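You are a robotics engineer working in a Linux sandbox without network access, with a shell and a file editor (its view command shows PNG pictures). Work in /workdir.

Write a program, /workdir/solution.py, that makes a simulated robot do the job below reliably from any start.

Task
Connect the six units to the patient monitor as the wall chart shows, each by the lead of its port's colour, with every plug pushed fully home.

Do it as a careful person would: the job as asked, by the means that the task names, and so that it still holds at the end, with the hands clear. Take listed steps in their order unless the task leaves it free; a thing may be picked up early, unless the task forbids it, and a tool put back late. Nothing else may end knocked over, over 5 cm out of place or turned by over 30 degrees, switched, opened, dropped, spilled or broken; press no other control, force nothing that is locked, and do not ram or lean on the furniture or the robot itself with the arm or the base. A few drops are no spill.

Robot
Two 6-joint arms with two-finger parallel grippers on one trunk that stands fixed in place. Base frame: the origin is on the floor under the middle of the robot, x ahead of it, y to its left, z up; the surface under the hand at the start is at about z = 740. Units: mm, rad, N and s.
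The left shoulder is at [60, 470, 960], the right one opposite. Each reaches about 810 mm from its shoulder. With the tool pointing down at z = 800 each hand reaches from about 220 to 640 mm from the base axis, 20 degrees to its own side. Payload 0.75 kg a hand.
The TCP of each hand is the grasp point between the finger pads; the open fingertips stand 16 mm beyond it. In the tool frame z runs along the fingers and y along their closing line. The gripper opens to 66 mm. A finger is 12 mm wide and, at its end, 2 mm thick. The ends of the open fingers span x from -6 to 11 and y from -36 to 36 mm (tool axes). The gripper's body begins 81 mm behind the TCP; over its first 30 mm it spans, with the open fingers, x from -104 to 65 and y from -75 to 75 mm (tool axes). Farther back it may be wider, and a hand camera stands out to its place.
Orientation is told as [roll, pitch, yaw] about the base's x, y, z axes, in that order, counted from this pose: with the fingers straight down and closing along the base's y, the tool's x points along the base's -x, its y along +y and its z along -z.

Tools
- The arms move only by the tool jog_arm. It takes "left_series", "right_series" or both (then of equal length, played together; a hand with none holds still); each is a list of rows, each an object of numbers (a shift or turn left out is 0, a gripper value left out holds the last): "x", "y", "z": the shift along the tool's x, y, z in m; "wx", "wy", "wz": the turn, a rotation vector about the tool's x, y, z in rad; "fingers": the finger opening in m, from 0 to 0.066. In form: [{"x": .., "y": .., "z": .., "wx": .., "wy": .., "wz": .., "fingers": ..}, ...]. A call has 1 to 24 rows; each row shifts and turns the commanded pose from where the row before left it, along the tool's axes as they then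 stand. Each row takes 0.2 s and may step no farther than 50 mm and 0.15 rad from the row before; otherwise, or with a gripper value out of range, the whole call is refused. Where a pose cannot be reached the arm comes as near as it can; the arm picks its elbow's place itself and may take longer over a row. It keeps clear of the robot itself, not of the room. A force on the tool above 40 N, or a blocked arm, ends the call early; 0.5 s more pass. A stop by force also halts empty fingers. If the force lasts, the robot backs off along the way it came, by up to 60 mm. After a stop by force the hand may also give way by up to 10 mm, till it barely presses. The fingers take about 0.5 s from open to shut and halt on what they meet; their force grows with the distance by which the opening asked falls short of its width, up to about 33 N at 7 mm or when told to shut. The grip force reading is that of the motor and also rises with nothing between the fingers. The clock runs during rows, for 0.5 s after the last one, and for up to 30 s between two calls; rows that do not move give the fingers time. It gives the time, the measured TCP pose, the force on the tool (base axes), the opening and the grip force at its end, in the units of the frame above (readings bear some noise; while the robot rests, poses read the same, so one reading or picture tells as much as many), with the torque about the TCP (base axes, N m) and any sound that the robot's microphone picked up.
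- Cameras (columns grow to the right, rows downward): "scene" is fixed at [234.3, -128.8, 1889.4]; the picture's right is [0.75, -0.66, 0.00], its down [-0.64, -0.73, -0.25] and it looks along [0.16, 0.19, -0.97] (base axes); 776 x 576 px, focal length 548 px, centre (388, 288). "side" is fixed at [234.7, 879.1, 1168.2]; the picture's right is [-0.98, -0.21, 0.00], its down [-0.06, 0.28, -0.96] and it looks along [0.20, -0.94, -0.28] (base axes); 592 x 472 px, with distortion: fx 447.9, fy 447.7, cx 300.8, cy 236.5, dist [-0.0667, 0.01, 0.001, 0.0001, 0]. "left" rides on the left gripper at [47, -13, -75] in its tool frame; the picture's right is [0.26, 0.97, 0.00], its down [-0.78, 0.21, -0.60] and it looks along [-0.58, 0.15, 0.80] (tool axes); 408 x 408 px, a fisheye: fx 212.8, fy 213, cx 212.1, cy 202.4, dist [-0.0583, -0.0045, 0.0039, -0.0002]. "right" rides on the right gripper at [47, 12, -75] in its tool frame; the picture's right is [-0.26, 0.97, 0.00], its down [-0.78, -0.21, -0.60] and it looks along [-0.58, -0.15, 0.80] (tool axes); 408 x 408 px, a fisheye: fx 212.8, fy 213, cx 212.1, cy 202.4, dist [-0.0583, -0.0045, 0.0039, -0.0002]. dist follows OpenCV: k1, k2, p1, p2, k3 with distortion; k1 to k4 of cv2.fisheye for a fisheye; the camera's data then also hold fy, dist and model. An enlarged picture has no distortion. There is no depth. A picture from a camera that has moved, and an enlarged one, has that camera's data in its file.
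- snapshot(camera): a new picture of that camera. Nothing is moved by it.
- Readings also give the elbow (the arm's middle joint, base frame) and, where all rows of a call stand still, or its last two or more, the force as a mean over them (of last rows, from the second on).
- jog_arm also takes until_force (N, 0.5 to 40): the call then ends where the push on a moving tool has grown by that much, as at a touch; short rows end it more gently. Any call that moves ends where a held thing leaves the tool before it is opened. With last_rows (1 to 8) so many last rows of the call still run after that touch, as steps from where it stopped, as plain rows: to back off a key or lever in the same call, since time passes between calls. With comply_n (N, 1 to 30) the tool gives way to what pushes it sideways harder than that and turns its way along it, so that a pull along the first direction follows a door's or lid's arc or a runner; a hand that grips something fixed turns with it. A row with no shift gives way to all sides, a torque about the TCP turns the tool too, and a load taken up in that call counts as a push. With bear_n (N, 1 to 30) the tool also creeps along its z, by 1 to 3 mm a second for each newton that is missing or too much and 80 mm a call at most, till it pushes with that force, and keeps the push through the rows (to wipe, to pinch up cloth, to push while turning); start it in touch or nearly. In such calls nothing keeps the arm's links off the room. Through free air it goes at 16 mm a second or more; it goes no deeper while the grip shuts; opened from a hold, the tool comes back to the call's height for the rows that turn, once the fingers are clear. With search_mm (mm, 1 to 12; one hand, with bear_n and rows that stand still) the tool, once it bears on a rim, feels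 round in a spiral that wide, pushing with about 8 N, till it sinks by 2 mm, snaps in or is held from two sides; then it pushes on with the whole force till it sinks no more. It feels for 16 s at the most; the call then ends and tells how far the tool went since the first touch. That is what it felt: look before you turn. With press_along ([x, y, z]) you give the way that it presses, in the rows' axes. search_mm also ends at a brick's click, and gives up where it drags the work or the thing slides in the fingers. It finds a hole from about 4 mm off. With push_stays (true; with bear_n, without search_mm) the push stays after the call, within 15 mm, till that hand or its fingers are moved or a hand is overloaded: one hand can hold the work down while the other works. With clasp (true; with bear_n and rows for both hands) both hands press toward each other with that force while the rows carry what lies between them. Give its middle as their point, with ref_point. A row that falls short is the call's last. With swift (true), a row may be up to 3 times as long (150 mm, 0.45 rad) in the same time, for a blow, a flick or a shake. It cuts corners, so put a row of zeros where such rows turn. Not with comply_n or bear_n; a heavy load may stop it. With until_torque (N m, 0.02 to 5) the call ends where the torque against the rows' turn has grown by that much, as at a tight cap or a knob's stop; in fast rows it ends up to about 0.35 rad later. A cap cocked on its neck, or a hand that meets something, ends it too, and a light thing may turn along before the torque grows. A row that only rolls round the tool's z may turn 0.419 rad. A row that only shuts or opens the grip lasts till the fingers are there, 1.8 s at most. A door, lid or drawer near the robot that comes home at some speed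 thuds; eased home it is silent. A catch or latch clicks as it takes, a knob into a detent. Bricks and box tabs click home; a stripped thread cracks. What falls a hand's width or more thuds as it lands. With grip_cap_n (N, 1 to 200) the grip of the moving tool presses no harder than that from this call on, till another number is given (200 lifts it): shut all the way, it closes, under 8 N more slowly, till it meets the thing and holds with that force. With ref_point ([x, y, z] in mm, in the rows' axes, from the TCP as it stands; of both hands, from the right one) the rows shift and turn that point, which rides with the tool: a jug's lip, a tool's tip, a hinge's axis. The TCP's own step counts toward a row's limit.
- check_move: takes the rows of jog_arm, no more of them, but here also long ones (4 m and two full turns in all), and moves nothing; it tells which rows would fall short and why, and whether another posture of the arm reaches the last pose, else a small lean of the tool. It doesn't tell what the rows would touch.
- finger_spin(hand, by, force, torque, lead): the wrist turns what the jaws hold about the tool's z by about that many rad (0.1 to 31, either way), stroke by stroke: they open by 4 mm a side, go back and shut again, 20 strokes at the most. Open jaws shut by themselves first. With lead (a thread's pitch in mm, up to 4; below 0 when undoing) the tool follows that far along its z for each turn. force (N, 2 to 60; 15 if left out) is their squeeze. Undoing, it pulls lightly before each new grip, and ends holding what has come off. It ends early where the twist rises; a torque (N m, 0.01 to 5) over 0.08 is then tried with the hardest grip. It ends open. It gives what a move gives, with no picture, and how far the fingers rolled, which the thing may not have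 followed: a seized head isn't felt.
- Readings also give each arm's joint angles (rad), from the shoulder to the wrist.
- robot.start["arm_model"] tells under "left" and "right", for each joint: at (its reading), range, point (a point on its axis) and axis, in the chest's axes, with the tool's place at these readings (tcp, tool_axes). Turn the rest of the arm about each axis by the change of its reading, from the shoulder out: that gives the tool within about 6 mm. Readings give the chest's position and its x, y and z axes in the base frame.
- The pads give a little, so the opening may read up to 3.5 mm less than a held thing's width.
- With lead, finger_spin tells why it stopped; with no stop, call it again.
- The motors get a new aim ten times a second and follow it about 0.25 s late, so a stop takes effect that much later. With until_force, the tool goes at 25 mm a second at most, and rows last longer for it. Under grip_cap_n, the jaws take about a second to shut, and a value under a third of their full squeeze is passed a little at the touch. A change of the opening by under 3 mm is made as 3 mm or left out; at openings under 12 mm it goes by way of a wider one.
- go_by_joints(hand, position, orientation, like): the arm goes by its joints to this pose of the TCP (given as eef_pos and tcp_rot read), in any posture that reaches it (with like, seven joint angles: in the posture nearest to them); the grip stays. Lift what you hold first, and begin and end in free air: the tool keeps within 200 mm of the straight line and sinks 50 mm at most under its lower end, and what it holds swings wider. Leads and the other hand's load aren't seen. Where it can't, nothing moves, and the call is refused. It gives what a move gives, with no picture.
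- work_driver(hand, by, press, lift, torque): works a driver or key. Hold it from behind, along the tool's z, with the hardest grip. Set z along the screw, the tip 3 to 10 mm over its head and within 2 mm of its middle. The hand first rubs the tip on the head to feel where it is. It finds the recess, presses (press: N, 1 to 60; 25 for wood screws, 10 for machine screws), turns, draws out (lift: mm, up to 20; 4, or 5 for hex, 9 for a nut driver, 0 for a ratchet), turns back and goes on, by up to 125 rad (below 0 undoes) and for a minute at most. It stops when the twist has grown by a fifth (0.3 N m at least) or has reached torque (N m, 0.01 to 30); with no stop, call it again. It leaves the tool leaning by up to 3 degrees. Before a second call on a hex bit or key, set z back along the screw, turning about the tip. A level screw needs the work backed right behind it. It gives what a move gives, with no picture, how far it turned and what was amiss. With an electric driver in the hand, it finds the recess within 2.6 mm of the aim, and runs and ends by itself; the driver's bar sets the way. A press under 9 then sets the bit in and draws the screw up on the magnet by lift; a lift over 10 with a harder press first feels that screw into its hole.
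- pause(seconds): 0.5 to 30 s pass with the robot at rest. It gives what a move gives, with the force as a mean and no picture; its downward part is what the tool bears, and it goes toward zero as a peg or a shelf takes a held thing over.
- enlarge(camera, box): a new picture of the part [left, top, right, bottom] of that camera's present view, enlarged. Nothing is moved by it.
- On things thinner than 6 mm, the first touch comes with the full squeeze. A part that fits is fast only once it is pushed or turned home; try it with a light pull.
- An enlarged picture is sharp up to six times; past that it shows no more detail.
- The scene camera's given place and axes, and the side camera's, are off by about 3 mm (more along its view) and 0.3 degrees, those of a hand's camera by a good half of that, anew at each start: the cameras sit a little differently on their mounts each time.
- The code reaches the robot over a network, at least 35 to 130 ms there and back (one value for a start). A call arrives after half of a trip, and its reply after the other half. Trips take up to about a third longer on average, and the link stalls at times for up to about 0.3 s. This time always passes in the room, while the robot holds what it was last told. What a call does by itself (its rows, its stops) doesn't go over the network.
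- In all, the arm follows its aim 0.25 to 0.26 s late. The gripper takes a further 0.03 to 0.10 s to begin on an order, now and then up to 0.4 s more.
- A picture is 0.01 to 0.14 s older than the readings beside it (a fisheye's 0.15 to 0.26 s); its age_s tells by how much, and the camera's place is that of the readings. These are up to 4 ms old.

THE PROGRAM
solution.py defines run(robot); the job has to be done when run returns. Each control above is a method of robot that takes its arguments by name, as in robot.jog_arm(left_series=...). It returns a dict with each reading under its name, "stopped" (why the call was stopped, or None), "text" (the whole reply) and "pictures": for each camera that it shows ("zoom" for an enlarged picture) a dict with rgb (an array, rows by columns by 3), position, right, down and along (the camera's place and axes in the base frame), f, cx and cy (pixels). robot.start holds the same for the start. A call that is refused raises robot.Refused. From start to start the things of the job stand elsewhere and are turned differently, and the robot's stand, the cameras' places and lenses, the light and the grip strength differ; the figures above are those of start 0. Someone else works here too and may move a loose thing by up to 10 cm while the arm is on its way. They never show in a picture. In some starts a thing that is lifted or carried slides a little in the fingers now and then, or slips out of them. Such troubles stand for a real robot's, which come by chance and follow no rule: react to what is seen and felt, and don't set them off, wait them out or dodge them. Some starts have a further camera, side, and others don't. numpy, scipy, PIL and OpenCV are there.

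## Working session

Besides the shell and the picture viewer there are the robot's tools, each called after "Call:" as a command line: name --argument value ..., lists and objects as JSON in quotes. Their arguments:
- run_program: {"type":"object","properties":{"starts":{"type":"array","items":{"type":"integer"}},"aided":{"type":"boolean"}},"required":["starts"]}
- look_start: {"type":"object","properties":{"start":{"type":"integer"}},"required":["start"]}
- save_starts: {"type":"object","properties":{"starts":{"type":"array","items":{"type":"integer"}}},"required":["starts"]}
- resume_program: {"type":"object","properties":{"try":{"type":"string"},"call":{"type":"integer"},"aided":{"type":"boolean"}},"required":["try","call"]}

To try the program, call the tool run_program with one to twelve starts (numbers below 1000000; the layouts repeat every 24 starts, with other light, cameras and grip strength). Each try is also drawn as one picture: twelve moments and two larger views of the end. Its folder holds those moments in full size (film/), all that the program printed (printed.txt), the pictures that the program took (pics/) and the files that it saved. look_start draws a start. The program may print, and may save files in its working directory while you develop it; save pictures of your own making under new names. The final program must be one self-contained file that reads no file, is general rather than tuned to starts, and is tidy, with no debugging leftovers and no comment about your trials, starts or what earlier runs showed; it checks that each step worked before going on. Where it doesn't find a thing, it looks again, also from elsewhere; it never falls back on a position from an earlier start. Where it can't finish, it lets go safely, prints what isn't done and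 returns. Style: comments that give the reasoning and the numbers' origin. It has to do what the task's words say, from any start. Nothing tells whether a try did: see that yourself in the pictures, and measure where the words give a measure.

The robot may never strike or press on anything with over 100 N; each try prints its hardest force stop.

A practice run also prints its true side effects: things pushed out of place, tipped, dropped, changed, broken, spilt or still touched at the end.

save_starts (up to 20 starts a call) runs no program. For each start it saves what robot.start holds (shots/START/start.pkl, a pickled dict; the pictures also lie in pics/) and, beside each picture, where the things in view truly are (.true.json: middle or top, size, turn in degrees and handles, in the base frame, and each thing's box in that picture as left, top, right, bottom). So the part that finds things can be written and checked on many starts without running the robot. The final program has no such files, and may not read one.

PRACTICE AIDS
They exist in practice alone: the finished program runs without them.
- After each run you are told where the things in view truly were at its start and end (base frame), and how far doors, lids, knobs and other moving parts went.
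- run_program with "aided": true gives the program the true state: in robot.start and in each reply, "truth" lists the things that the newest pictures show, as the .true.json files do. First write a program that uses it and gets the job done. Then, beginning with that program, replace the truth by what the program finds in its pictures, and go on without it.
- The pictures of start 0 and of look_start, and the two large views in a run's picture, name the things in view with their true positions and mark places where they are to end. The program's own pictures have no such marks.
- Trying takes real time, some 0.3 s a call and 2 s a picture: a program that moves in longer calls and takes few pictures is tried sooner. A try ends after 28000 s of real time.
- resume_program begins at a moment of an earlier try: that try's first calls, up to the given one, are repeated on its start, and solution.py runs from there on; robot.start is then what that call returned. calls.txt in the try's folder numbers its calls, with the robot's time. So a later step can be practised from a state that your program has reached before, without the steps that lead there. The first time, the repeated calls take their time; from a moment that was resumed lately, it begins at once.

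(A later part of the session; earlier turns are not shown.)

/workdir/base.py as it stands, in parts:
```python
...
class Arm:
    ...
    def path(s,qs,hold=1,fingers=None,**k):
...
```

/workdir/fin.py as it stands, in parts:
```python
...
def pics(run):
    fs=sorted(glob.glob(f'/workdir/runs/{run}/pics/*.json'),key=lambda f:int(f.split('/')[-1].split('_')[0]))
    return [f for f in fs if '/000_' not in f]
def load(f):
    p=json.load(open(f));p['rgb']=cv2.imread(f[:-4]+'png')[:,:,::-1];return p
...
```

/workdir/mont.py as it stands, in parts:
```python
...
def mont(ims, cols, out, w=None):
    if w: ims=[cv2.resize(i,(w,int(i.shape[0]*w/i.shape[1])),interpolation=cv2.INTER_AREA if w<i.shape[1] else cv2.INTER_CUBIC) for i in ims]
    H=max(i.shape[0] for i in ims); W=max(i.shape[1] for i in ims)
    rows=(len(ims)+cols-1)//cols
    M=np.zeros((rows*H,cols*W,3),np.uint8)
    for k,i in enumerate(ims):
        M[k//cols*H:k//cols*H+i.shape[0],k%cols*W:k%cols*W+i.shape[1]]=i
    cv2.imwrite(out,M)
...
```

```bash
cd /workdir && cat src/m7_job.py
```

```text
from m6_ways import *

# ---------------------------------------------------------------- the job
USUAL_ORDER = 'orange', 'yellow', 'blue', 'red', 'black', 'green'  # on each side, from the units towards the robot
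AIMS = ((0, 0), (0, 0), (0, 1.5), (0, -1.5))  # mm off the port's middle, try by try
# A tip that has found its hole slides in by 4 mm before its catch resists; the green one by 8, a jack by 12.
FOUND = {'yellow': 6., 'red': 2., 'blue': 2., 'green': 4., 'black': 2., 'orange': 6.}
PATIENCE = 30  # after so many troubles the leads are too tangled to go on without harm


class Askew(Trouble):
    """The plug sits in the fingers so that it cannot go on."""


def fuse(T, cov, fit):
    """The belief (T, cov) after a fit that started from it."""
    info, pull = fit.evidence()
    cov = np.linalg.inv(np.linalg.inv(cov) + info)
    return nudge(T, cov @ (pull + info @ offset(T, fit.pose))), cov


def close(A, B, shift, angle):
    d = offset(A, B)
    return norm(d[:3]) < shift and norm(d[3:]) < angle


def between_pads(held, opening):
    """The pads centre a plug and turn it along themselves. Shut to under 15 mm, they hold it by its broad faces."""
    axis = held[:3, 0]
    held = frame(turn(np.cross(axis, unit(axis * [1, 0, 1]))) @ held[:3, :3], held[:3, 3] * [1, 0, 1])
    return held if opening > 15 else rolled(squared(held, 0), -np.copysign(np.pi / 2, off_pads(held)))


def crowded(view, plug):
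    """Whether something lies where the fingertips shut on a plug: things have sharp edges, shadows have not."""
    P = apply(level(plug), lattice(np.r_[-9:8], np.r_[-21:-11, 12:22], [-4]).reshape(17, 2, 10, 3))
    light = np.log(view.sample(view.project(P), cv2.blur(view.rgb, (3, 3))) + 15)
    steps = np.hypot(light[2:, :, 1:-1] - light[:-2, :, 1:-1], light[1:-1, :, 2:] - light[1:-1, :, :-2]).max(-1)
    steps *= crosses_box(apply(inv(plug), view.eye), apply(inv(plug), P[1:-1, :, 1:-1]), [0, 0, 0], BODY + 2) > 1
    note('beside', np.sort(steps.ravel())[-10].round(2))  # DEV
    return (steps > .5).sum() >= 10


def crossing(fit, colour, ahead, aside):
    """How many mm2 of a cable of a colour are seen in a zone along a plug, at the height of its top."""
    P = apply(level(fit.pose), lattice(ahead, np.r_[-aside:aside + 1], [BODY[2]]).reshape(len(ahead), -1, 3))
    return fit.view.area(P, colour, .4)


class Job(Leads):
    def __init__(self, robot):
        super().__init__(robot)
        self.task = None    # (colour, device) of the plug in hand
        self.target = None  # the pose of the plug that is being gone for
        self.proud = set()  # plugs that are in, but stand off their plates
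        self.strayed = {}   # for each lead, whether it lay far from its own side when its turn came
        self.on_top = set()  # the leads that have been laid over others
        self.covering = set()  # (upper, lower) of the long leads of which one is seen to lie on the other
        self.laid = {}      # by device: where the plug that is bound for it has just been laid down
        self.tugs = collections.Counter()
        self.troubles = 0

    def insist(self, step, *arguments):
        return any(self.attempt(step, *arguments) for _ in range(3))

    def prepare(self):
        """Whether both arms could be calibrated on the monitor; the units are then looked for."""
        for arm in self.arms:
            self.insist(arm.command, PARK)
        if not all(self.insist(self.calibrate, arm) for arm in self.arms):
            return False
        for side in (-1, 1, -1, 1):
            self.attempt(self.find_units, side)
        self.colours = [colour for colour in COLOURS if colour in self.devices]
        save(self)  # DEV
        return True

    def back_up_devices(self):
        """Of the units on one side, those that stand farthest out go first, as they are in the way of the others."""
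        for _ in range(2):
            if self.attempt(self.back_up_monitor):
                break
            self.attempt(self.find_device, 'blue', 'monitor')
        self.backed = self.devices['monitor']
        for colour in sorted(self.colours, key=lambda colour: (self.devices[colour][1, 3] * self.busy.side < 0,
                                                               -self.slack(colour))):
            note('slack', colour, '%.0f' % self.slack(colour))  # DEV
            if self.slack(colour) > 8:
                self.attempt(self.back_up, colour)

    def find_leads(self):
        """Looks along the whole table. A cable that crosses a plug lies on it; one that crosses the strand behind a
        plug may pass under it, unless it has been laid there."""
        fits = {colour: [] for colour in COLOURS}
        for y in self.busy.side * np.array([440, 240, 0, -240, -440]):
            self.overlook(y)
            for colour in COLOURS:
                self.spot_plugs(colour, fits[colour])
        self.covering = {(upper, lower) for upper, lower in itertools.permutations(LONG, 2)
                         for fit in fits[lower] if crossing(fit, upper, np.r_[-13:14], 8) > 10
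                         or upper in self.on_top and crossing(fit, upper, np.r_[-75:1], 16) > 25}

    def take(self, colour, planner, *arguments):
        """Grasps the plug that a planner chooses, and gives the rest of its plan. That is made anew if the plug, seen
        from nearer, turns out to lie otherwise."""
        self.task = colour, 'monitor'
        for _ in range(3):
            plug, way, *rest = planner(colour, *arguments)
            note('ROUND', colour, planner.__name__, eul(plug).round(), way.arm.hand, np.round(way.grip), eul(way.spot)[[0, 1, 5]].round())  # DEV
            fit = self.hover(colour, plug, way)
            if close(plug, fit.pose, 10, .17):
                self.grasp(colour, fit, way)
                return way, *rest
            plug[:] = fit.pose
        raise Trouble(f'the {colour} plug is not seen well enough')

    def draw_off(self, colour, which=min, bearing=np.pi, far=100):
        """A loop that lies on top of a unit hangs across its port, and would catch on its corner. One that lies on a
        short lead would ride along on it."""
        save(self)  # DEV
        self.locate(colour)
        self.deliver(colour, 'monitor', *self.take(colour, self.way_off, which, bearing, far))
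        self.on_top.add(colour)
        self.attempt(self.locate, colour)

    def undrape(self):
        """A loop lies on a unit if one of its plugs points there from close by; or from farther off, if it has been
        seen before a unit's face, or is black and cannot be. A unit that is backed up far would take along a loop that
        still lies on it, and its plugs out of reach."""
        for colour in self.colours:
            length = 190 if colour in self.draped | {'black'} else 140
            if (self.bearers(colour, length) and self.insist(self.draw_off, colour)
                    and any(self.slack(name) > 35 for name in self.bearers(colour, 190))):
                self.insist(self.draw_off, colour, max, np.pi, 80)

    def lift_clear(self, colour, plugs):
        """A short lead that is linked with a long one would drag it across the table. Lifted, it sheds it."""
        save(self)  # DEV
        way, path = self.take(colour, self.way_aloft, plugs)
        way.arm.glide(raised(way.arm.pose, LIFT))
        way.arm.swing(path, stride=22, rest=3)
        self.set_down(*self.task, way)
        self.on_top.add(colour)
        self.strayed[colour] = False  # with the inner plug taken first, the other is not dragged
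        self.attempt(self.locate, colour)

    def unlink(self):
        """Both short leads are looked at before either is moved, as one may come to lie across the other."""
        tangles = {colour: self.tangles(colour) for colour in SHORT if colour in set(self.colours) - self.on_top}
        for colour, (plugs, uppers) in tangles.items():
            for upper in uppers:
                self.draw_off(upper, min, 1.8 * self.side(upper), 170)
            if plugs:
                self.lift_clear(colour, plugs)

    def find_humps(self):
        for colour in sorted(set(SHORT) & set(self.colours), key=lambda colour: -self.busy.side * self.side(colour)):
            self.humped |= self.humps(colour)

    def sort_leads(self):
        """Puts the leads in the order that disturbs the others least: a lead drags the plugs that lie in its loop, and
        its cable comes to hang over those that lie between it and its ports. One that lies on another of its length
        would itself be dragged by that one. A hump would be toppled by a short lead, and roll its plugs over.

        Else the short leads go first, as they end up inside the arcs of the long ones; then the side whose arm is
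        farther from the monitor, as its plugs may have to be laid out for the other arm.
        """
        def within(corners, other):
            return sum(ramp(depth_in(corners, T), -25, 0) for T in self.loose[other]) if corners else 0

        harm, far_side = collections.Counter(), -np.sign(apply(self.bench, [-155, 0, 0])[1])
        for colour, other in itertools.permutations(self.colours, 2):
            length = 150 if colour in SHORT else 250  # of the lead, laid double
            loop = [apply(T, [x, 0, 0]) for T in self.loose[colour] for x in (0, -length)]
            harm[colour, other] += within(loop + self.arc(colour), other) + within(loop, other)
            if (colour, other) in self.covering or colour in self.on_top and {colour, other} == set(SHORT):
                harm[other, colour] += 5
            if colour in self.humped and other in SHORT and self.side(other) == self.side(colour):
                harm[other, colour] += 3
        note('harm', {a[:3] + '>' + b[:3]: round(float(h), 1) for (a, b), h in harm.items() if h})  # DEV
        usual = sorted(self.colours, key=lambda c: (c not in SHORT and self.side(c) != far_side, USUAL_ORDER.index(c)))
        self.colours = min(itertools.permutations(usual),
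                           key=lambda order: round(sum(harm[pair] for pair in itertools.combinations(order, 2)), 1))
        note('ORDER', self.colours)  # DEV

    def hover(self, colour, plug, way):
        """Goes over a plug and gives its pose as seen from there; a look from straight above cannot tell its roll."""
        self.travel(way.arm, way.q, opening=way.grip.opening(plug))
        fit = fit_loose(way.arm.view(plug[:3, 3], 40), colour, plug, self.behind_seats)
        note('standoff', fit.hits, '%.2f' % fit.share, eul(inv(plug) @ fit.pose).round(1), eul(fit.pose).round())  # DEV
        if fit.share < .5 or fit.hits < 45:
            raise Trouble(f'the {colour} plug is no longer where it was')
        return fit

    def grasp(self, colour, fit, way):
        def in_reach(plug):
            """At the end of its reach the hand cannot follow every tilt of a plug, and keeps to the one planned."""
            tool = grip.pose(plug, self.table)
            planned = forward(arm.hand, way.q) @ inv(tool) @ plug
            return plug if arm.follow(arm.q, [tool]) else frame(planned[:3, :3], plug[:3, 3])

        arm, grip = way.arm, way.grip
        plug, cov = fuse(fit.pose, spread(3, 3, 2, .1, .1, .1), fit)
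        if crowded(fit.view, plug):
            grip = grip._replace(clear=max(grip.clear, OVER_CABLE))
        near = shifted(grip.pose(in_reach(plug), self.table), 14 * grip.leaning(plug)[:3, 2])
        arm.glide(near, rest=2, fingers=grip.opening(plug))
        fit = Fit(arm.view(plug[:3, 3], 26), plug, cov + spread(.7, .7, .7, .015, .015, .015), plug_model(colour))
        note('near', fit.hits, '%.2f' % fit.share, eul(inv(plug) @ fit.pose).round(1), eul(fit.pose).round(1))  # DEV
        self.shut_on(arm, colour, in_reach(fit.pose if fit.share > .5 else plug), grip)
        self.loose[colour] = [T for T in self.loose[colour] if norm((T - plug)[:3, 3]) > 15]

    def reach_down(self, arm, tool, snug=None):
        """Friction can take the hand 5 mm astray, so that a finger lands on the plug; it then comes down in steps. If
        it still lands on something, that may be a plug close by, and the fingers go between the two, opened snugly."""
        def arrived():
            return arm.pose[2, 3] - tool[2, 3] < 5.5

        arm.creep(tool)
        if arrived():
            return close(arm.pose, tool, 1.3, .03) or arm.creep(tool)
        down = frame(turn([0, np.pi / 2, 0]), tool[:3, 3])
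        for opening in (None, snug)[:1 + bool(snug)]:
            arm.relax()
            if opening:
                arm.glide(raised(tool, 30))
                arm.grip(opening)
            Push(arm, inv(tool) @ down, down).line_up((30, 24, 19, 15, 10, 5, 0))
            note('STEPWISE', opening, eul(inv(tool) @ arm.pose).round(1))  # DEV
            if arrived():
                return
        raise Trouble('something lies under the fingers')

    def shut_on(self, arm, colour, plug, grip):
        """The pads give by 1 to 1.4 mm; less means that a cable is pinched too, and the plug is taken higher up. A body
        that is taken over its corners may roll onto its faces."""
        self.reach_down(arm, grip.pose(plug, self.table), grip.width + 1)
        held = inv(arm.pose) @ plug
        arm.grip(0)
        note('shut', arm.opening, 'of %.1f' % grip.width, grip.clear)  # DEV
        if arm.opening > grip.width - .85 and grip.clear < OVER_CABLE:
            arm.grip(grip.width + 5)
            return self.shut_on(arm, colour, plug, grip._replace(clear=OVER_CABLE))
        if not 11.5 < arm.opening < grip.width:
            raise Trouble(f'the fingers shut on {arm.opening:.0f} mm, not on the {colour} plug alone')
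        arm.held = between_pads(held, arm.opening)

    def inspect(self, arm, colour):
        """Sees how the plug now sits in the fingers; gives whether that is much as it was."""
        view, before = arm.view(apply(arm.pose, arm.held[:3, 3]), 28), arm.held
        guess = between_pads(before, arm.opening)
        rolls = [0] if abs(np.sin(2 * off_pads(guess))) < .12 else np.radians([0, -12, 12, -24, 24, -36, 36])
        fit = max((fit_held(view, colour, rolled(guess, roll)) for roll in rolls), key=lambda fit: fit.share)
        note('in hand', fit.hits, '%.2f' % fit.share, eul(inv(arm.held) @ inv(view.tool) @ fit.pose).round(1), arm.opening)  # DEV
        if arm.opening < 11 or fit.share < .6:
            raise Trouble(f'the {colour} plug is not seen in the fingers')
        arm.held = inv(view.tool) @ fit.pose
        return close(before, arm.held, 3, .05)

    def carry(self, arm, colour, options):
        """Takes the first of the options for carry_path that is free, and gives the last pose of it. The plug never
        sits quite as planned, so the way may come 3 mm closer to things than the plan did."""
        for option, leeway in itertools.product(options, (0, 3)):
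            path = self.carry_path(arm, colour, arm.q, *option, leeway)
            if path:
                arm.swing(path, stride=30, rest=3)
< truncated lines 267-412 >
...pped else 'STUCK' if entered else 'MISSED', colour, name, push.tip.round(1), 'roll %.0f' % np.degrees(roll_of(seat)))  # DEV
            if entered:  # pulling back now would drag the device along
                self.leave(push, colour, name)
                return arm.snapped or self.check(colour, name)
            arm.view(apply(arm.pose, arm.held[:3, 3]), 40)  # DEV
            push.withdraw(GAP)
        raise Trouble(f'the {colour} plug did not go into the {label(name)}')

    def check(self, colour, name):
        """Looks whether a plug sits against its plate. One that has not snapped in, or stands off in two looks, is
        pushed again; one whose colour is missing in two looks is no longer counted."""
        key, gone, off, pushes = (colour, name), 0, 0, 0
        for look in range(10):
            view = self.find_device(colour, name, (0, 60, -60)[look % 3])
            seat = along(self.port(colour, name), -BODY[0])
            fit = fit_seated(view, colour, seat)
            gap = -offset(seat, fit.pose)[0]
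            body = view.cover(apply(fit.pose, lattice((-12, -9, -6, -3), (-5, 0, 5), [0])), colour, .75).mean()
            note('CHECK', colour, name, fit.hits, '%.2f' % fit.share, eul(inv(seat) @ fit.pose).round(1), '%.2f' % body)  # DEV
            if fit.share < .55:
                gone += body < .3
                if gone == 2:
                    return self.home.discard(key)
            elif gap < (1.9 if pushes else 1.4) and (pushes or key not in self.proud):  # at its catch: 2.3 mm or more
                return self.proud.discard(key)
            elif pushes == 5:
                return
            elif (off := off + 1) > 1 or key in self.proud:
                self.proud.add(key)
                self.push_again(colour, name, fit, pushes)
                off, pushes = 0, pushes + 1

    def square_up(self, push, name):
        """Swings a unit by its plug, about the corner that bears on the rail, until it stands flush."""
        skew = self.skew(name)
        corner, steps = along(self.devices[name], DEPTH, -HALF_WIDTH * np.sign(skew)), int(abs(skew) / .05) + 1
        swing = corner @ upright([0, 0, 0], -skew / steps) @ inv(corner)
        for _ in range(steps):
            push.line, self.devices[name] = swing @ push.line, swing @ self.devices[name]
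            push.step(.5, 7)
        push.step(.5, 12)
        push.line = along(push.line, 0, push.tip[1])
        note('SQUARED %.1f' % np.degrees(skew))  # DEV

    def push_again(self, colour, name, fit, count):
        """The arm whose shoulder is nearer the port's axis pushes straighter; at the monitor the arms take turns, as
        each cocks the plug its own way. A hand that cannot lean with a rolled plug takes it over its corners."""
        self.task, roll = (colour, name), np.degrees(roll_of(fit.pose))
        square = min((0, 90, -90), key=lambda across: abs(roll + across)) if colour in ROUND else 0
        grips = [Grip(tilt, False, square - share * (roll + square), OVER_CABLE)
                 for share in (0, .5, 1) for tilt in (45, 52)]
        arms = sorted(self.arms, key=lambda arm: abs(apply(inv(level(fit.pose)), SHOULDER[arm.hand])[1]),
                      reverse=name == 'monitor' and count % 2 == 1)
        ways = [way for arm in arms for way, _ in self.grasps(fit.pose, grips, [arm])]
        if not ways:
            raise Trouble(f'the {colour} plug in the {label(name)} cannot be reached')
        arm, grip = ways[0].arm, ways[0].grip
        self.travel(arm, ways[0].q, opening=grip.opening(fit.pose))
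        view = arm.view(fit.pose[:3, 3], 35)
        plug = Fit(view, fit.pose, spread(1.5, 1.5, 1.5, .05, .01, .01), plug_model(colour, True)).pose
        arm.glide(shifted(grip.pose(plug, self.table), 12 * grip.leaning(plug)[:3, 2]), rest=2)
        self.shut_on(arm, colour, plug, grip)
        nose = along(arm.held, BODY[0] + TIP[colour])
        tip = arm.pose @ nose
        push = Push(arm, nose, along(tip, -offset(self.port(colour, name), tip)[0]))
        if name != 'monitor' and abs(self.skew(name)) > .02 and push.strongest(HALF_WIDTH / DEPTH) < 40:
            self.square_up(push, name)
        self.press(push, colour, name, 2 + 3 * count)
        note('AGAIN', colour[:3] + '/' + name[:3], 'home' if arm.snapped else 'stuck')  # DEV
        self.leave(push, colour, name)

    def pairs(self, colour, plugs):
        """(plug, device) in the order to be tried. A lead lies as a U and ends as one, so the left plug belongs in
        the left port. The monitor comes first, unless the lead has strayed: either way the other plug then trails on
        the side of its own port, and the two strands never cross. A long lead keeps to that order even with the wrong
        plug, or its other plug would end up under its own cable."""
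        outward = np.mean([self.outward(colour, T) for T in plugs])
        strayed = self.strayed.setdefault(colour, outward < (20 if colour in SHORT else 190))
        names = [name for name in ('monitor', colour)[::-1 if strayed else 1] if (colour, name) not in self.home]
        if len(plugs) == 2:
            a, b = plugs
            opens = self.bench @ upright([0, 0, 0], (self.heading(colour, a) + self.heading(colour, b)) / 2)
            a_is_left = (a - b)[:3, 3] @ opens[:3, 1] > 0
            plugs = [a, b] if a_is_left == (self.devices[names[0]][1, 3] > self.devices[names[1]][1, 3]) else [b, a]
        if names[0] in self.laid:  # the plug that was begun with stays the right one, wherever the other has trailed
            spot = self.laid.pop(names[0])
            plugs = sorted(plugs, key=lambda T: norm((T - spot)[:3, 3]))
        return list(zip(2 * plugs, names) if colour in SHORT else zip(plugs, 2 * names[:1]))

    def way_down(self, arm, colour, name, pivot):
        arguments = colour, arm.pose @ arm.held, name, [(Way(arm, None, None), arm.held, arm.q)]
        return pivot and self.way_by_pivot(*arguments) or self.way_by_release(*arguments)

    def lift(self, arm, colour, name, spot=None):
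        """Lifts a plug over the cables that hang from the ports; less, if none is in its way and it is either bound
        for a spot on the table or the first of a short lead. A second jack goes higher, lest it spear a loop."""
        line = np.linspace(arm.pose, self.port(colour, name) if spot is None else spot, 30)
        crosses = any(depth_in(arc, T) > -10 for arc in self.arcs() for T in line)
        if spot is not None or colour in SHORT and not self.seats(colour):
            height = PORT_HEIGHT + 5 if crosses else LIFT
        else:
            height = PORT_HEIGHT + (35 if colour in SHORT else 5)
        arm.glide(raised(arm.pose, height))

    def deliver(self, colour, name, way):
        """Takes a plug that has just been grasped along its way. One that the cable twists in the fingers is set down
        and gripped anew."""
        arm = way.arm
        self.lift(arm, colour, name, way.spot)
        for _ in range(3):
            try:
                if way.spot is not None:
                    self.set_down(colour, name, way)
                    if not way.then:
                        return
                    self.lift(arm, colour, name)
                return self.plug_in(arm, colour, name)
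            except Askew:  # pivoting mends neither a slide nor a grip by the wrong faces
                way = self.way_down(arm, colour, name, apply(inv(arm.held), PAD)[0] < 4 and arm.opening > 15)
                note('ASKEW', way and eul(way.spot).round())  # DEV
                if not way:
                    break
        raise Trouble(f'the {colour} plug sits askew in the fingers')

    def make_ready(self, colour):
        """Finds a lead's unit and backs it up; first any on its side that has been drawn out, as that may bar it."""
        for other in self.colours:
            if other != colour and self.side(other) == self.side(colour) and self.slack(other) > 25:
                self.attempt(self.settle, other, other)
        if not self.attempt(self.settle, colour, colour) and (colour, colour) not in self.home:
            self.find_device(colour, colour)  # so long as it is seen, the plug itself can push it back

    def choose(self, colour, plug, name):
        """A way for a plug; one that leads to a far spot is chosen anew after a look at that place.

        A long lead that has strayed was dragged by its loop, and may still be hooked round another. Taking one plug
        440 mm out draws the other through.
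        """
        hooked = self.strayed[colour] and colour not in SHORT and not self.seats(colour)
        for looked in (False, True):
            way = hooked and self.way_by_pivot(colour, plug, name, beyond=440) or self.way(colour, plug, name)
            if looked or not way or way.spot is None or abs(way.spot[1, 3] - self.survey.eye[1]) < 150:
                return way
            self.overlook(apply(inv(self.floor()), way.spot[:3, 3])[1])

    def connect(self, colour):
        """Takes one of a lead's plugs to its port; or, where it cannot go there as it lies, to a better spot."""
        self.target = None
        self.make_ready(colour)
        pairs = self.pairs(colour, self.locate(colour))
        self.target = pairs[0][0]
        if self.under_cables(self.target[:3, 3], 15) and self.tugs[colour] < 2:  # the hand would lift that cable too
            return self.tug(colour)
        for plug, name in pairs:
            self.task = colour, name
            for _ in range(3):
                self.target, way = plug, self.choose(colour, plug, name)
                if not way:
                    break
                note('WAY' if way.spot is None else 'ROUND', colour, name, eul(plug).round(), way.arm.hand, np.round(way.grip), '' if way.spot is None else eul(way.spot)[[0, 1, 5]].round(), 'pivot' * bool(way.then))  # DEV
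                fit = self.hover(colour, plug, way)
                crossed = any(crossing(fit, other, np.r_[-14:24], 9) > 50 for other, _ in self.home if other != colour)
                if crossed and self.tugs[colour] < 2:
                    note('CROSSED')  # DEV
                    return self.tug(colour)
                if close(plug, fit.pose, 10, .17):
                    self.grasp(colour, fit, way)
                    return self.deliver(colour, name, way)
                plug = fit.pose
        self.target = pairs[0][0]
        raise Trouble(f'the {colour} plug lies out of reach')

    def recover(self):
        """Frees the hand after trouble: a plug that is still held is laid on the open table."""
        arm = self.busy or self.arms[0]
        arm.relax()
        if arm.held is not None and arm.opening > 11:
            colour, name = self.task
            tip = apply(inv(self.port(colour, name)) @ arm.pose @ arm.held, [BODY[0] + TIP[colour], 0, 0])
            if tip[0] > FOUND[colour] + 2 and norm(tip[1:]) < 8:
                self.home.add(self.task)
                self.proud.add(self.task)
                self.let_go(arm)
                return self.check(colour, name)
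            arm.grip(0)
            way = self.way_down(arm, colour, name, False) or next((
                Way(arm, None, None, spot) for spot, _ in self.spots(colour, arm.pose @ arm.held, name)
                if self.carry_path(arm, colour, arm.q, *self.landing(colour, arm.held, spot), 3)), None)
            if way:
                return self.set_down(colour, name, way)
        if arm.pose[2, 3] < self.table + 60 or arm.opening < 20:
            self.let_go(arm)

    def attempt(self, step, *arguments):
        """Whether a step went through; if not, the hand is freed. A ValueError means that a step had no options to
        choose from, or that a fit had no solution."""
        try:
            step(*arguments)
            return True
        except (Trouble, ValueError) as trouble:
            self.troubles += 1
            print(f'Trouble: {trouble}')
            trouble_seen(self, trouble)  # DEV
        for _ in range(3):
            try:
                self.recover()
                break
            except (Trouble, ValueError) as further:
                print(f'Trouble in freeing the hand: {further}')
                note('FURTHER', further)  # DEV
        return False

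    def take_stock(self, colour):
        """A lead that does not go straight in may have dragged others, and with them what they are plugged into."""
        self.attempt(self.find_device, 'blue', 'monitor', 0, True)
        for other in sorted(self.colours, key=lambda other: -self.busy.side * self.devices[other][1, 3]):
            if (other, other) in self.home and other != colour:
                self.attempt(self.find_device, other, other)
        self.attempt(self.settle, colour, 'monitor')

    def connect_lead(self, colour):
        """Two troubles in a row mean that the plug lies badly, so it is then drawn elsewhere by its cable."""
        troubles, self.laid = 0, {}
        for _ in range(9):
            before = len(self.seats(colour))
            if before == 2 or self.troubles > PATIENCE:
                return
            save(self)  # DEV
            troubles = 0 if self.attempt(self.connect, colour) else troubles + 1
            self.rounds[colour] = (self.rounds[colour] + 1) * (len(self.seats(colour)) == before)
            if troubles >= 2 and len(self.seats(colour)) < 2:
                save(self)  # DEV
                self.attempt(self.tug, colour)
            if troubles or len(self.seats(colour)) == before and self.home:
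                self.take_stock(colour)

    def connect_all(self):
        """A lead may catch on one that is in already, so at the end every plug is looked at once more."""
        for _ in range(3):
            for colour in self.colours:
                self.connect_lead(colour)
            save(self)  # DEV
            self.attempt(self.settle, 'blue', 'monitor')
            for key in sorted(self.home, key=lambda key: -self.busy.side * self.port(*key)[1, 3]):
                self.attempt(self.check, *key)
            if len(self.home - self.proud) == 2 * len(self.colours):
                return

    def finish(self):
        for arm in sorted(self.arms, key=lambda arm: arm is not self.busy):
            if arm.held is not None:
                self.attempt(self.let_go, arm)
            self.insist(self.travel, arm, PARK)
        for colour in COLOURS:
            for name in ('monitor', colour):
                if (colour, name) not in self.home - self.proud:
                    print(f'Not done: the {colour} lead is not home in the {label(name)}.')


def run(robot):
    job = Job(robot)
    if job.prepare():
        job.insist(job.find_leads)
        job.undrape()
        job.insist(job.unlink)
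        job.back_up_devices()
        if job.on_top:
            job.insist(job.find_leads)
        job.attempt(job.find_humps)
        job.sort_leads()
        job.connect_all()
    job.finish()
```

```bash
cd /workdir && sed -n 265,415p src/m7_job.py
```

```text
            if path:
                arm.swing(path, stride=30, rest=3)
                return option[2][-1]
        raise Askew(f'no free way for the {colour} plug')

    def let_go(self, arm):
        def is_open(T):
            path = arm.follow(arm.q, [T])
            return bool(path) and self.free(arm, 0, [arm.q])(np.array(path)).all()

        arm.relax()
        arm.grip(max(RELEASE_OPENING, min(arm.opening + 6, 40)))
        arm.held = None
        ways_out = [raised(along(arm.pose, 0, 0, -back), up) for back, up in ((25, 25), (45, 0), (0, 40))]
        arm.glide(max(ways_out, key=is_open), rest=2)

    def set_down(self, colour, name, way):
        """Sets a held plug on the way's spot. There it is let go, or the hand pivots on it: in a grip of 3 N it cannot
        spring away, yet the table keeps it level. If it has tipped up all the same, the hand would meet the monitor, so
        the fingers open just enough for it to drop flat."""
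        arm = way.arm
        held, goal, onward = self.landing(colour, arm.held, way.spot)
        arm.glide(self.carry(arm, colour, [(held, goal, onward)]) @ inv(held), rest=2)
        if not way.then:
            self.loose[colour].append(way.spot)
            self.laid = {name: way.spot}
            return self.let_go(arm)
        plug = upright([*(arm.pose @ held)[:2, 3], self.table + BODY[2]], yaw_of(arm.pose @ held))
        tool = way.then.pose(plug, self.table)
        tool = shifted(tool, plug[:3, 0] * (apply(arm.pose - tool, PAD) @ plug[:3, 0]))
        arm.grip(0, 3)
        arm.glide(raised(tool, 2))
        self.reach_down(arm, tool)
        arm.held = between_pads(inv(arm.pose) @ plug, arm.opening)
        note('pivoted', arm.opening, arm.reply[arm.hand + '_gripper_force'], eul(inv(tool) @ arm.pose).round(1))  # DEV
        arm.grip(0)
        self.inspect(arm, colour)
        if name == 'monitor' and (arm.pose @ arm.held)[2, 0] > .06:
            note('RESEAT')  # DEV
            arm.grip(way.then.width + 4)
            self.shut_on(arm, colour, plug, way.then)

    def tug(self, colour):
        """Draws a plug that cannot be found or grasped onto the open table by its cable. One that is not seen at all
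        is taken to lie beyond the stretch of cable that is farthest from the other end."""
        self.tugs[colour] += 1
        ends = self.seats(colour) + self.loose[colour] or [self.port(colour, colour)]
        plug = self.target
        strands = self.strands(colour, (ends[-1] if plug is None else plug)[:3, 3])
        if plug is None and strands:
            last = max(strands, key=lambda T: norm((T - ends[0])[:3, 3]) - T[0, 3])
            plug = shifted(last, 50 * unit((last - ends[0])[:3, 3] * [1, 1, 0]))
        strand, way = self.way_by_cable(colour, self.floor() if plug is None else plug, strands)
        note('TUG', colour, eul(plug).round(), eul(strand).round(), way.arm.hand, np.round(way.grip), eul(way.spot).round())  # DEV
        arm, move = way.arm, (way.spot - strand)[:3, 3]
        self.travel(arm, way.q, opening=22)
        for height in (20, 8):
            middle = raised(strand, 2.5 - BODY[2])[:3, 3]
            found = find_shapes(arm.view(middle, 35), CABLE_SHAPE, colour, middle, 40, self.hidden)
            seen = [apply(inv(strand), T[:3, 3]) for T in found if abs(T[:3, 0] @ strand[:3, 0]) > .8]
            if seen:
                strand = along(strand, 0, min(seen, key=norm)[1])
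            elif height == 20:
                raise Trouble(f'the {colour} cable is no longer where it was')
            arm.glide(raised(way.grip.pose(strand, self.table), height), rest=2)
        self.reach_down(arm, raised(way.grip.pose(strand, self.table), -1.5))
        arm.grip(0)
        note('cable', arm.opening)  # DEV
        held, goal, onward = self.landing(colour, inv(arm.pose) @ strand, shifted(strand, move))
        arm.glide(raised(arm.pose, LIFT))
        arm.glide(raised(self.carry(arm, colour, [(held, goal, onward)]) @ inv(held), 6), rest=2)
        self.let_go(arm)

    def sight_port(self, arm, colour, name):
        def covered(view, P):
            T = inv(view.tool @ arm.held)
            return self.behind_seats(view, P) | (crosses_box(apply(T, view.eye), apply(T, P), [0, 0, 0], BODY + 1) < 1)
        for side, up in ((0, 0), (18, 10), (0, 25), (-36, 0)):  # plug, finger or cable may hide the plate
            if side or up:
                arm.glide(raised(along(arm.pose, 0, arm.side * side), up), rest=3)
            view = arm.view(self.port(colour, name)[:3, 3], 60 if name == 'monitor' else 40)
            if self.sight(view, colour, name, 30, covered):
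                return
        raise Trouble(f'the {colour} port of the {label(name)} was not seen')

    def twist(self, push, line, side):
        """Rolls a push off its line as far as the arm is free to. A tip that turns in its socket slides in on half the
        force, as the friction then mostly acts against the turn."""
        free = self.free(push.arm, 0, opening=2 * BODY[1] + 6, leeway=3)
        for push.line in (rolled(line, side * angle) for angle in (.15, .08, 0)):
            path = push.arm.follow(push.arm.q, [push.pose(push.tip[0])])
            if path and free(np.array(path)).all():
                return

    def press(self, push, colour, name, daring=2):
        """Pushes a plug in, harder whenever it stalls, until it is home, the device gives way or the hand is about to
        touch the monitor. Gives whether its tip found the hole. It snaps 2 mm before it is home."""
        # A unit that stands askew bears on the rail by one corner; a push towards that corner does not turn it, and
        # one that slants past its corners would swing it round. From 20 N on it would rear up, so it is held down.
        light = name != 'monitor'
        skew = self.skew(name) * light
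        slant = -HALF_WIDTH / DEPTH * np.sign(skew) * ramp(abs(skew), .02, .06)
        most = min(36, push.strongest(HALF_WIDTH / DEPTH) + daring) if light else 36
        note('skew %.1f most %.0f' % (np.degrees(skew), most))  # DEV
        arm, line, sides, force, length = push.arm, push.line, itertools.cycle((1, -1)), 2, 4
        monitor = [box(self.devices['monitor'], *MONITOR, 0)]
        while force < most and push.tip[0] < 100 and clearance(arm, arm.q, monitor, arm.opening)[0] > .5:
            last = arm.snapped
            if colour in ROUND and force > 10 and push.tip[0] > FOUND[colour] + 3 and not last:
                self.twist(push, line, next(sides))
            try:  # the lead for the next step presses too, and the robot stops at a reading of 40 N
                made = push.step(length if norm(arm.force) < 28 else .5, force, slant, light * max(0, force - 14) / 4)
            except Trouble:
                break
            if last or norm(arm.force) > 37 or norm(push.tip[1:]) > 6 and push.tip[0] > FOUND[colour] + 2:
                break
            if arm.snapped:
                length = 2
            elif made < 1.2 and force > 2 and push.tip[0] < FOUND[colour] + (force > 15):
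                return False
            elif made < 1.5:
                force, length = force + (5 if force < 15 else 3), 1.5
            else:
                length = 4 if force < 12 else 1.5
        return arm.snapped or push.tip[0] > FOUND[colour]

    def leave(self, push, colour, name):
        """Lets go of a plug in its port; a tip that went deeper than it is long has slid the device."""
        self.devices[name] = along(self.devices[name], max(0, push.tip[0] - TIP[colour] - 1.5))
        self.home.add((colour, name))
        (self.proud.discard if push.arm.snapped else self.proud.add)((colour, name))
        self.let_go(push.arm)

    def plug_in(self, arm, colour, name):
        for aim in AIMS:
            for _ in range(3):
                seat = self.carry(arm, colour, self.approaches(arm, arm.held, colour, name))
                if self.inspect(arm, colour):
                    break
            else:
                raise Askew(f'the {colour} plug keeps slipping')
            self.sight_port(arm, colour, name)
            save(self)  # DEV
            nose = along(for_port(colour, arm.held), BODY[0] + TIP[colour])
            push = Push(arm, nose, rolled(along(self.port(colour, name), 0, *aim), roll_of(seat)))
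            push.line_up((GAP, 19, 14, 10, 6, 2))
            entered = self.press(push, colour, name)
            note('HOME' if arm.snapped else 'STUCK' if entered else 'MISSED', colour, name, push.tip.round(1), 'roll %.0f' % np.degrees(roll_of(seat)))  # DEV
            if entered:  # pulling back now would drag the device along
                self.leave(push, colour, name)
                return arm.snapped or self.check(colour, name)
```

```bash
cd /workdir && ls runs | tail -15; ls runs/059_start341 2>/dev/null | head; cat runs/059_start341/printed.txt | head -40
```

```text
057_start333
057_start334
057_start335
059_start325
059_start336
059_start337
059_start338
059_start339
059_start340
059_start341
059_start342
059_start343
059_start344
059_start345
059_start346
calls.txt
film
film.png
pics
printed.txt
solution.py
Trouble: the fingers shut on 0 mm, not on the yellow plug alone
Trouble: the green plug sits askew in the fingers
Trouble: the left arm was stopped: stopped in row 6 (left hand): the force on the tool passed its limit at 43 N (the readings are from after the stop); the commanded pose is now the measured one
Trouble: the black port of the black unit was not found
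Trouble: the black port of the black unit was not found
```

```bash
cd /workdir && cat seq.py && cat fin.py && grep -n "def find_device" -A32 src/m5_scene.py && grep -n "def under_cables" -B12 -A8 src/m6_ways.py src/m5_scene.py src/m4_room.py | cut -c1-150
```

```text
"""seq.py RUN t0 t1 [cols] [w]: the program's pictures between two robot times"""
from fin import *
run,t0,t1=sys.argv[1],float(sys.argv[2]),float(sys.argv[3]);w=int(sys.argv[5]) if len(sys.argv)>5 else 300
cs=[l.split() for l in open(f'runs/{run}/calls.txt')];cs=[c for c in cs if c[3] in('enlarge','snapshot')]
fs=pics(run);assert len(cs)==len(fs),(len(cs),len(fs));ims=[]
for c,f in zip(cs,fs):
    if t0<=float(c[1])<=t1:
        p=load(f);im=cv2.resize((255*(p['rgb'][::-1,::-1,::-1]/255.)**.7).astype(np.uint8),(w,w),interpolation=cv2.INTER_AREA)
        t=f'{c[0]} {c[1]}s {np.round(p["position"]).astype(int)}';cv2.putText(im,t,(4,14),0,.42,(0,0,0),3);cv2.putText(im,t,(4,14),0,.42,(0,255,255),1);ims.append(im)
mont(ims,int(sys.argv[4]) if len(sys.argv)>4 else 6,'v/a.png')
"""offline rebuild of the calibration of a FINAL-build run from its pictures: B=rebuilt(run)"""
from rec import *
import json,rec
rec.save=lambda *a:None
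def pics(run):
    fs=sorted(glob.glob(f'/workdir/runs/{run}/pics/*.json'),key=lambda f:int(f.split('/')[-1].split('_')[0]))
    return [f for f in fs if '/000_' not in f]
def load(f):
    p=json.load(open(f));p['rgb']=cv2.imread(f[:-4]+'png')[:,:,::-1];return p
def put(arm,p,near=None):
    tool=camera_pose(p)@inv(arm.given_mount);near=arm.readings if near is None else near
    arm.readings=nearest(arm.hand,tool,near)
class R:
    class Refused(Exception): pass
def rebuilt(run,verbose=False):
    r=R();r.start=pickle.load(open(f'/workdir/shots/{run.split("start")[1]}/start.pkl','rb'))
    fs=iter(pics(run));B=Job(r)
    def move(arm,control,last=True,**k): arm.readings=arm.aim-arm.give(arm.aim)[0]-arm.slack
    def view(arm,point=None,radius=40):
        f=next(fs);p=load(f);was=arm.readings.copy();put(arm,p)
        if verbose or np.abs(was-arm.readings).max()>.1: print(f[-14:],arm.hand,np.abs(was-arm.readings).max().round(3))
        return View(p,arm)
    r.jog_arm=r.go_by_joints=None
    Arm.move,Arm.view=move,view
    B.prepare();return B
if __name__=='__main__':
    np.set_printoptions(precision=2,suppress=True,linewidth=150)
    for run in sys.argv[1:]:
        B=rebuilt(run)
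        for i,a in enumerate(B.arms):
            d=offset(a.given_mount,a.mount)
            print(run,a.hand,np.degrees(a.offsets),'mount shift(tool)',(a.mount-a.given_mount)[:3,3],'rot',np.degrees(d[3:]),'sd',np.sqrt(np.diag(B.calibration.cov))[12*i+6:12*i+9])
        pickle.dump([(a.offsets,a.mount,a.gains) for a in B.arms],open(f'/tmp/cal_{run}.pkl','wb'))
243:    def find_device(self, colour, name, aside=0, wary=False):
244-        """Looks for a device where it was, then more widely and from elsewhere. One that may have come forward is
245-        looked for from afar at once, lest the hand meet it."""
246-        target = self.port(colour, name)[:3, 3]
247-        for reach, back, side in ((45, 150, aside), (120, 230, 0), (150, 220, 120), (150, 220, -120))[wary:]:
248-            view = self.face(target, [-back - 40, side - 35, 150], [-back, side + 35, 200]).view(target, reach + 20)
249-            if self.sight(view, colour, name, reach, self.behind_seats):
250-                return view
251-        raise Trouble(f'the {colour} port of the {label(name)} was not found')
252-
253-    def skew(self, name):
254-        return wrap(yaw_of(self.devices[name]) - yaw_of(self.bench))
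255-
256-    def slack(self, name):
257-        """How far a device stands before the rail; all are equally deep. A unit may bear on it by one corner."""
258-        corners = lattice([DEPTH], np.array([-1, 1]) * (MONITOR[1][1] if name == 'monitor' else HALF_WIDTH), [0])
259-        gaps = DEPTH - apply(inv(self.bench) @ self.devices[name], corners)[:, 0]
260-        return gaps.max() if name == 'monitor' else gaps.min()
261-
262-    def fingertips_before(self, line, opening):
263-        """Brings a hand's fingertips before a device's face, ready to push along a line."""
264-        options = []
265-        for (rank, arm), tilt in itertools.product(enumerate(self.arms_for(line[:3, 3])), np.radians([45, 55, 35])):
266-            nose = frame((turn([0, -tilt, 0]) @ DOWN).T, [0, 0, 15.5])  # between the fingertips' front corners
267-            for q in arm.postures(along(line, -30) @ inv(nose)):
268-                path = arm.follow(q, [along(line, -8) @ inv(nose)])
269-                if path and self.free(arm, 3, opening=opening)(np.array(path)).all():
270-                    cost = norm(q - arm.q) + 25 * max(0, .4 - abs(q[4])) + 8 * abs(tilt - np.pi / 4) + 4 * rank
271-                    options.append((cost + 20 * (not arm.follow(q, [along(line, 45) @ inv(nose)])), arm, nose, q))
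272-        if not options:
273-            raise Trouble('a device that stands off the rail cannot be reached')
274-        _, arm, nose, q = min(options, key=lambda option: option[0])
275-        self.travel(arm, q, opening=opening)
src/m6_ways.py-131-        """How far a plug is turned from the ports. A lead starts out pointing to its unit's side, so a plug that points
src/m6_ways.py-132-        at the robot is taken to have come round by that side; turned on instead of back, it would twist its lead."""
src/m6_ways.py-133-        return self.side(colour) + wrap(yaw_of(plug) - yaw_of(self.bench) - self.side(colour))
src/m6_ways.py-134-
src/m6_ways.py-135-    def arc(self, colour):
src/m6_ways.py-136-        """The corners of the area over which a connected lead hangs."""
src/m6_ways.py-137-        depth = 150 if colour in SHORT else 130
src/m6_ways.py-138-        return [apply(self.port(colour, name), [x, 0, 0]) for name in (colour, 'monitor') for x in (0, -depth)]
src/m6_ways.py-139-
src/m6_ways.py-140-    def arcs(self):
src/m6_ways.py-141-        return [self.arc(colour) for colour in self.colours if len(self.seats(colour)) == 2]
src/m6_ways.py-142-
src/m6_ways.py:143:    def under_cables(self, P, width):
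src/m6_ways.py-144-        """Whether points lie under the cable of a plug that is in: it stands out straight, in the air, for 110 mm."""
src/m6_ways.py-145-        return np.any([np.zeros(P.shape[:-1])] + [(np.abs(apply(inv(along(T, -40)), P)) < [55, width, 99]).all(-1)
src/m6_ways.py-146-                                                  for T in self.seats()], 0)
src/m6_ways.py-147-
src/m6_ways.py-148-    def off_table(self, view, P):
src/m6_ways.py-149-        """Points that cannot show a loose plug: behind a device or a plug that is in, beyond the devices, past the
src/m6_ways.py-150-        table's ends, or under the robot's stand."""
src/m6_ways.py-151-        x, y, _ = np.moveaxis(apply(inv(self.floor()), P), -1, 0)
```

```bash
cd /workdir && wc -l runs/059_start341/calls.txt && head -5 runs/059_start341/calls.txt | cut -c1-250 && ls runs/059_start341/pics | wc -l && ls runs/059_start341/pics | tail -4 && cat runs/059_start341/pics/$(ls runs/059_start341/pics | grep json | tail -1) | head -c 900
```

```text
979 runs/059_start341/calls.txt
1 1.9 s go_by_joints
2 3.9 s go_by_joints
3 8.0 s jog_arm
4 8.1 s enlarge
5 10.0 s jog_arm
460
997_zoom.json
997_zoom.png
999_zoom.json
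999_zoom.png
{"position": [347.0, -16.6, 949.7], "right": [-0.0627, 0.9285, -0.3659], "down": [0.5266, 0.3421, 0.7783], "along": [0.8478, -0.1438, -0.5104], "f": 644.0, "cx": 125.1, "cy": 386.8, "age_s": 0.192}
```

```bash
cd /workdir && export OMP_NUM_THREADS=1 && tail -3 runs/059_start341/calls.txt; grep -n -v -E "(go_by_joints|jog_arm|enlarge|snapshot)$" runs/059_start341/calls.txt | head; history 2>/dev/null | tail; python3 seq.py 059_start341 880 1060 8 200; python3 -c "
import cv2;print(cv2.imread('v/a.png').shape)"
```

```text
977 1513.7 s jog_arm
978 1515.1 s jog_arm
979 1516.4 s jog_arm
(800, 1600, 3)
```

View /workdir/v/a.png

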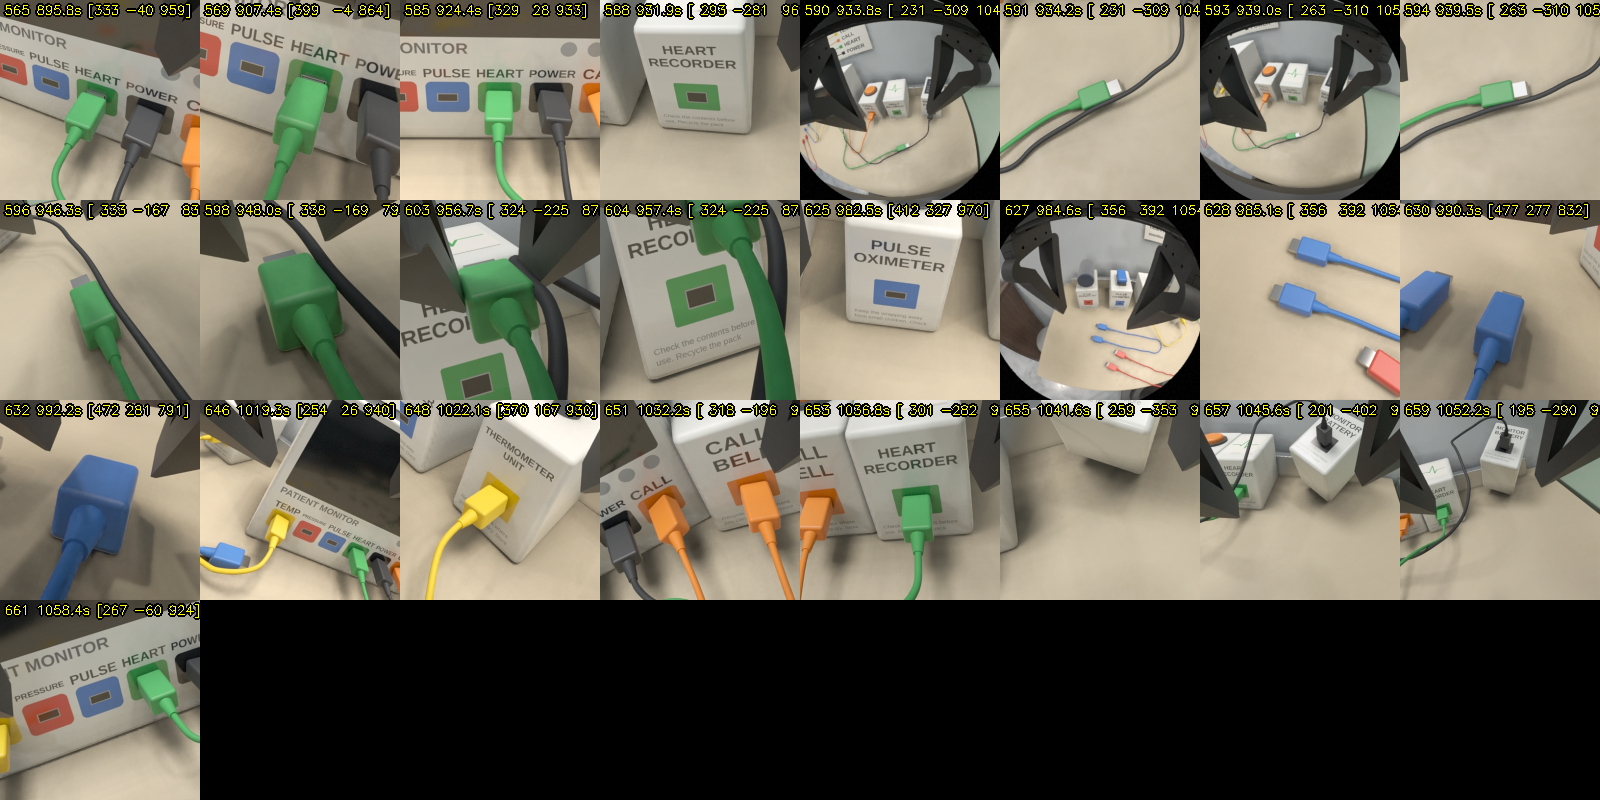

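```bash
cd /workdir && export OMP_NUM_THREADS=1 && cat > hov.py <<'EOF'
"""hov.py: lists (hover, near) picture pairs of final-build runs -> v/hovers.pkl ; montage pages"""
from fin import *
import os
out=[]
for run in sorted(os.path.basename(d) for d in glob.glob('runs/05[79]_start*')):
    fs=pics(run); ps=[json.load(open(f)) for f in fs]
    for i in range(len(fs)-1):
        a,b=ps[i],ps[i+1]
        if 'zoom' in fs[i] and 'zoom' in fs[i+1]:
            d=np.array(a['position'])-b['position']
            if 22<d[2]<60 and np.hypot(*d[:2])<35 and a['position'][2]<900 and np.dot(a['along'],b['along'])>.95:
                out.append((run,fs[i],fs[i+1]))
print(len(out),collections.Counter(r for r,_,_ in out))
pickle.dump(out,open('v/hovers.pkl','wb'))
w=118
for page in range(0,len(out),130):
    ims=[]
    for k,(run,f,g) in enumerate(out[page:page+130],page):
        p=load(f);im=cv2.resize((255*(p['rgb'][::-1,::-1,::-1]/255.)**.7).astype(np.uint8),(w,w),interpolation=cv2.INTER_AREA)
        cv2.putText(im,str(k),(2,w-4),0,.42,(0,0,0),1);ims.append(im)
    mont(ims,13,f'v/h{page//130}.png')
EOF
python3 hov.py; ls v/h?.png
```

```text
400 Counter({'057_start325': 65, '059_start342': 27, '057_start334': 20, '059_start346': 17, '057_start329': 16, '059_start341': 16, '059_start345': 15, '057_start326': 14, '057_start327': 14, '057_start331': 14, '057_start332': 14, '059_start338': 14, '059_start340': 14, '059_start344': 14, '057_start324': 13, '057_start328': 13, '057_start330': 13, '057_start335': 13, '059_start325': 13, '059_start343': 13, '057_start333': 12, '059_start336': 12, '059_start337': 12, '059_start339': 12})
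v/h0.png
v/h1.png
v/h2.png
v/h3.png
```

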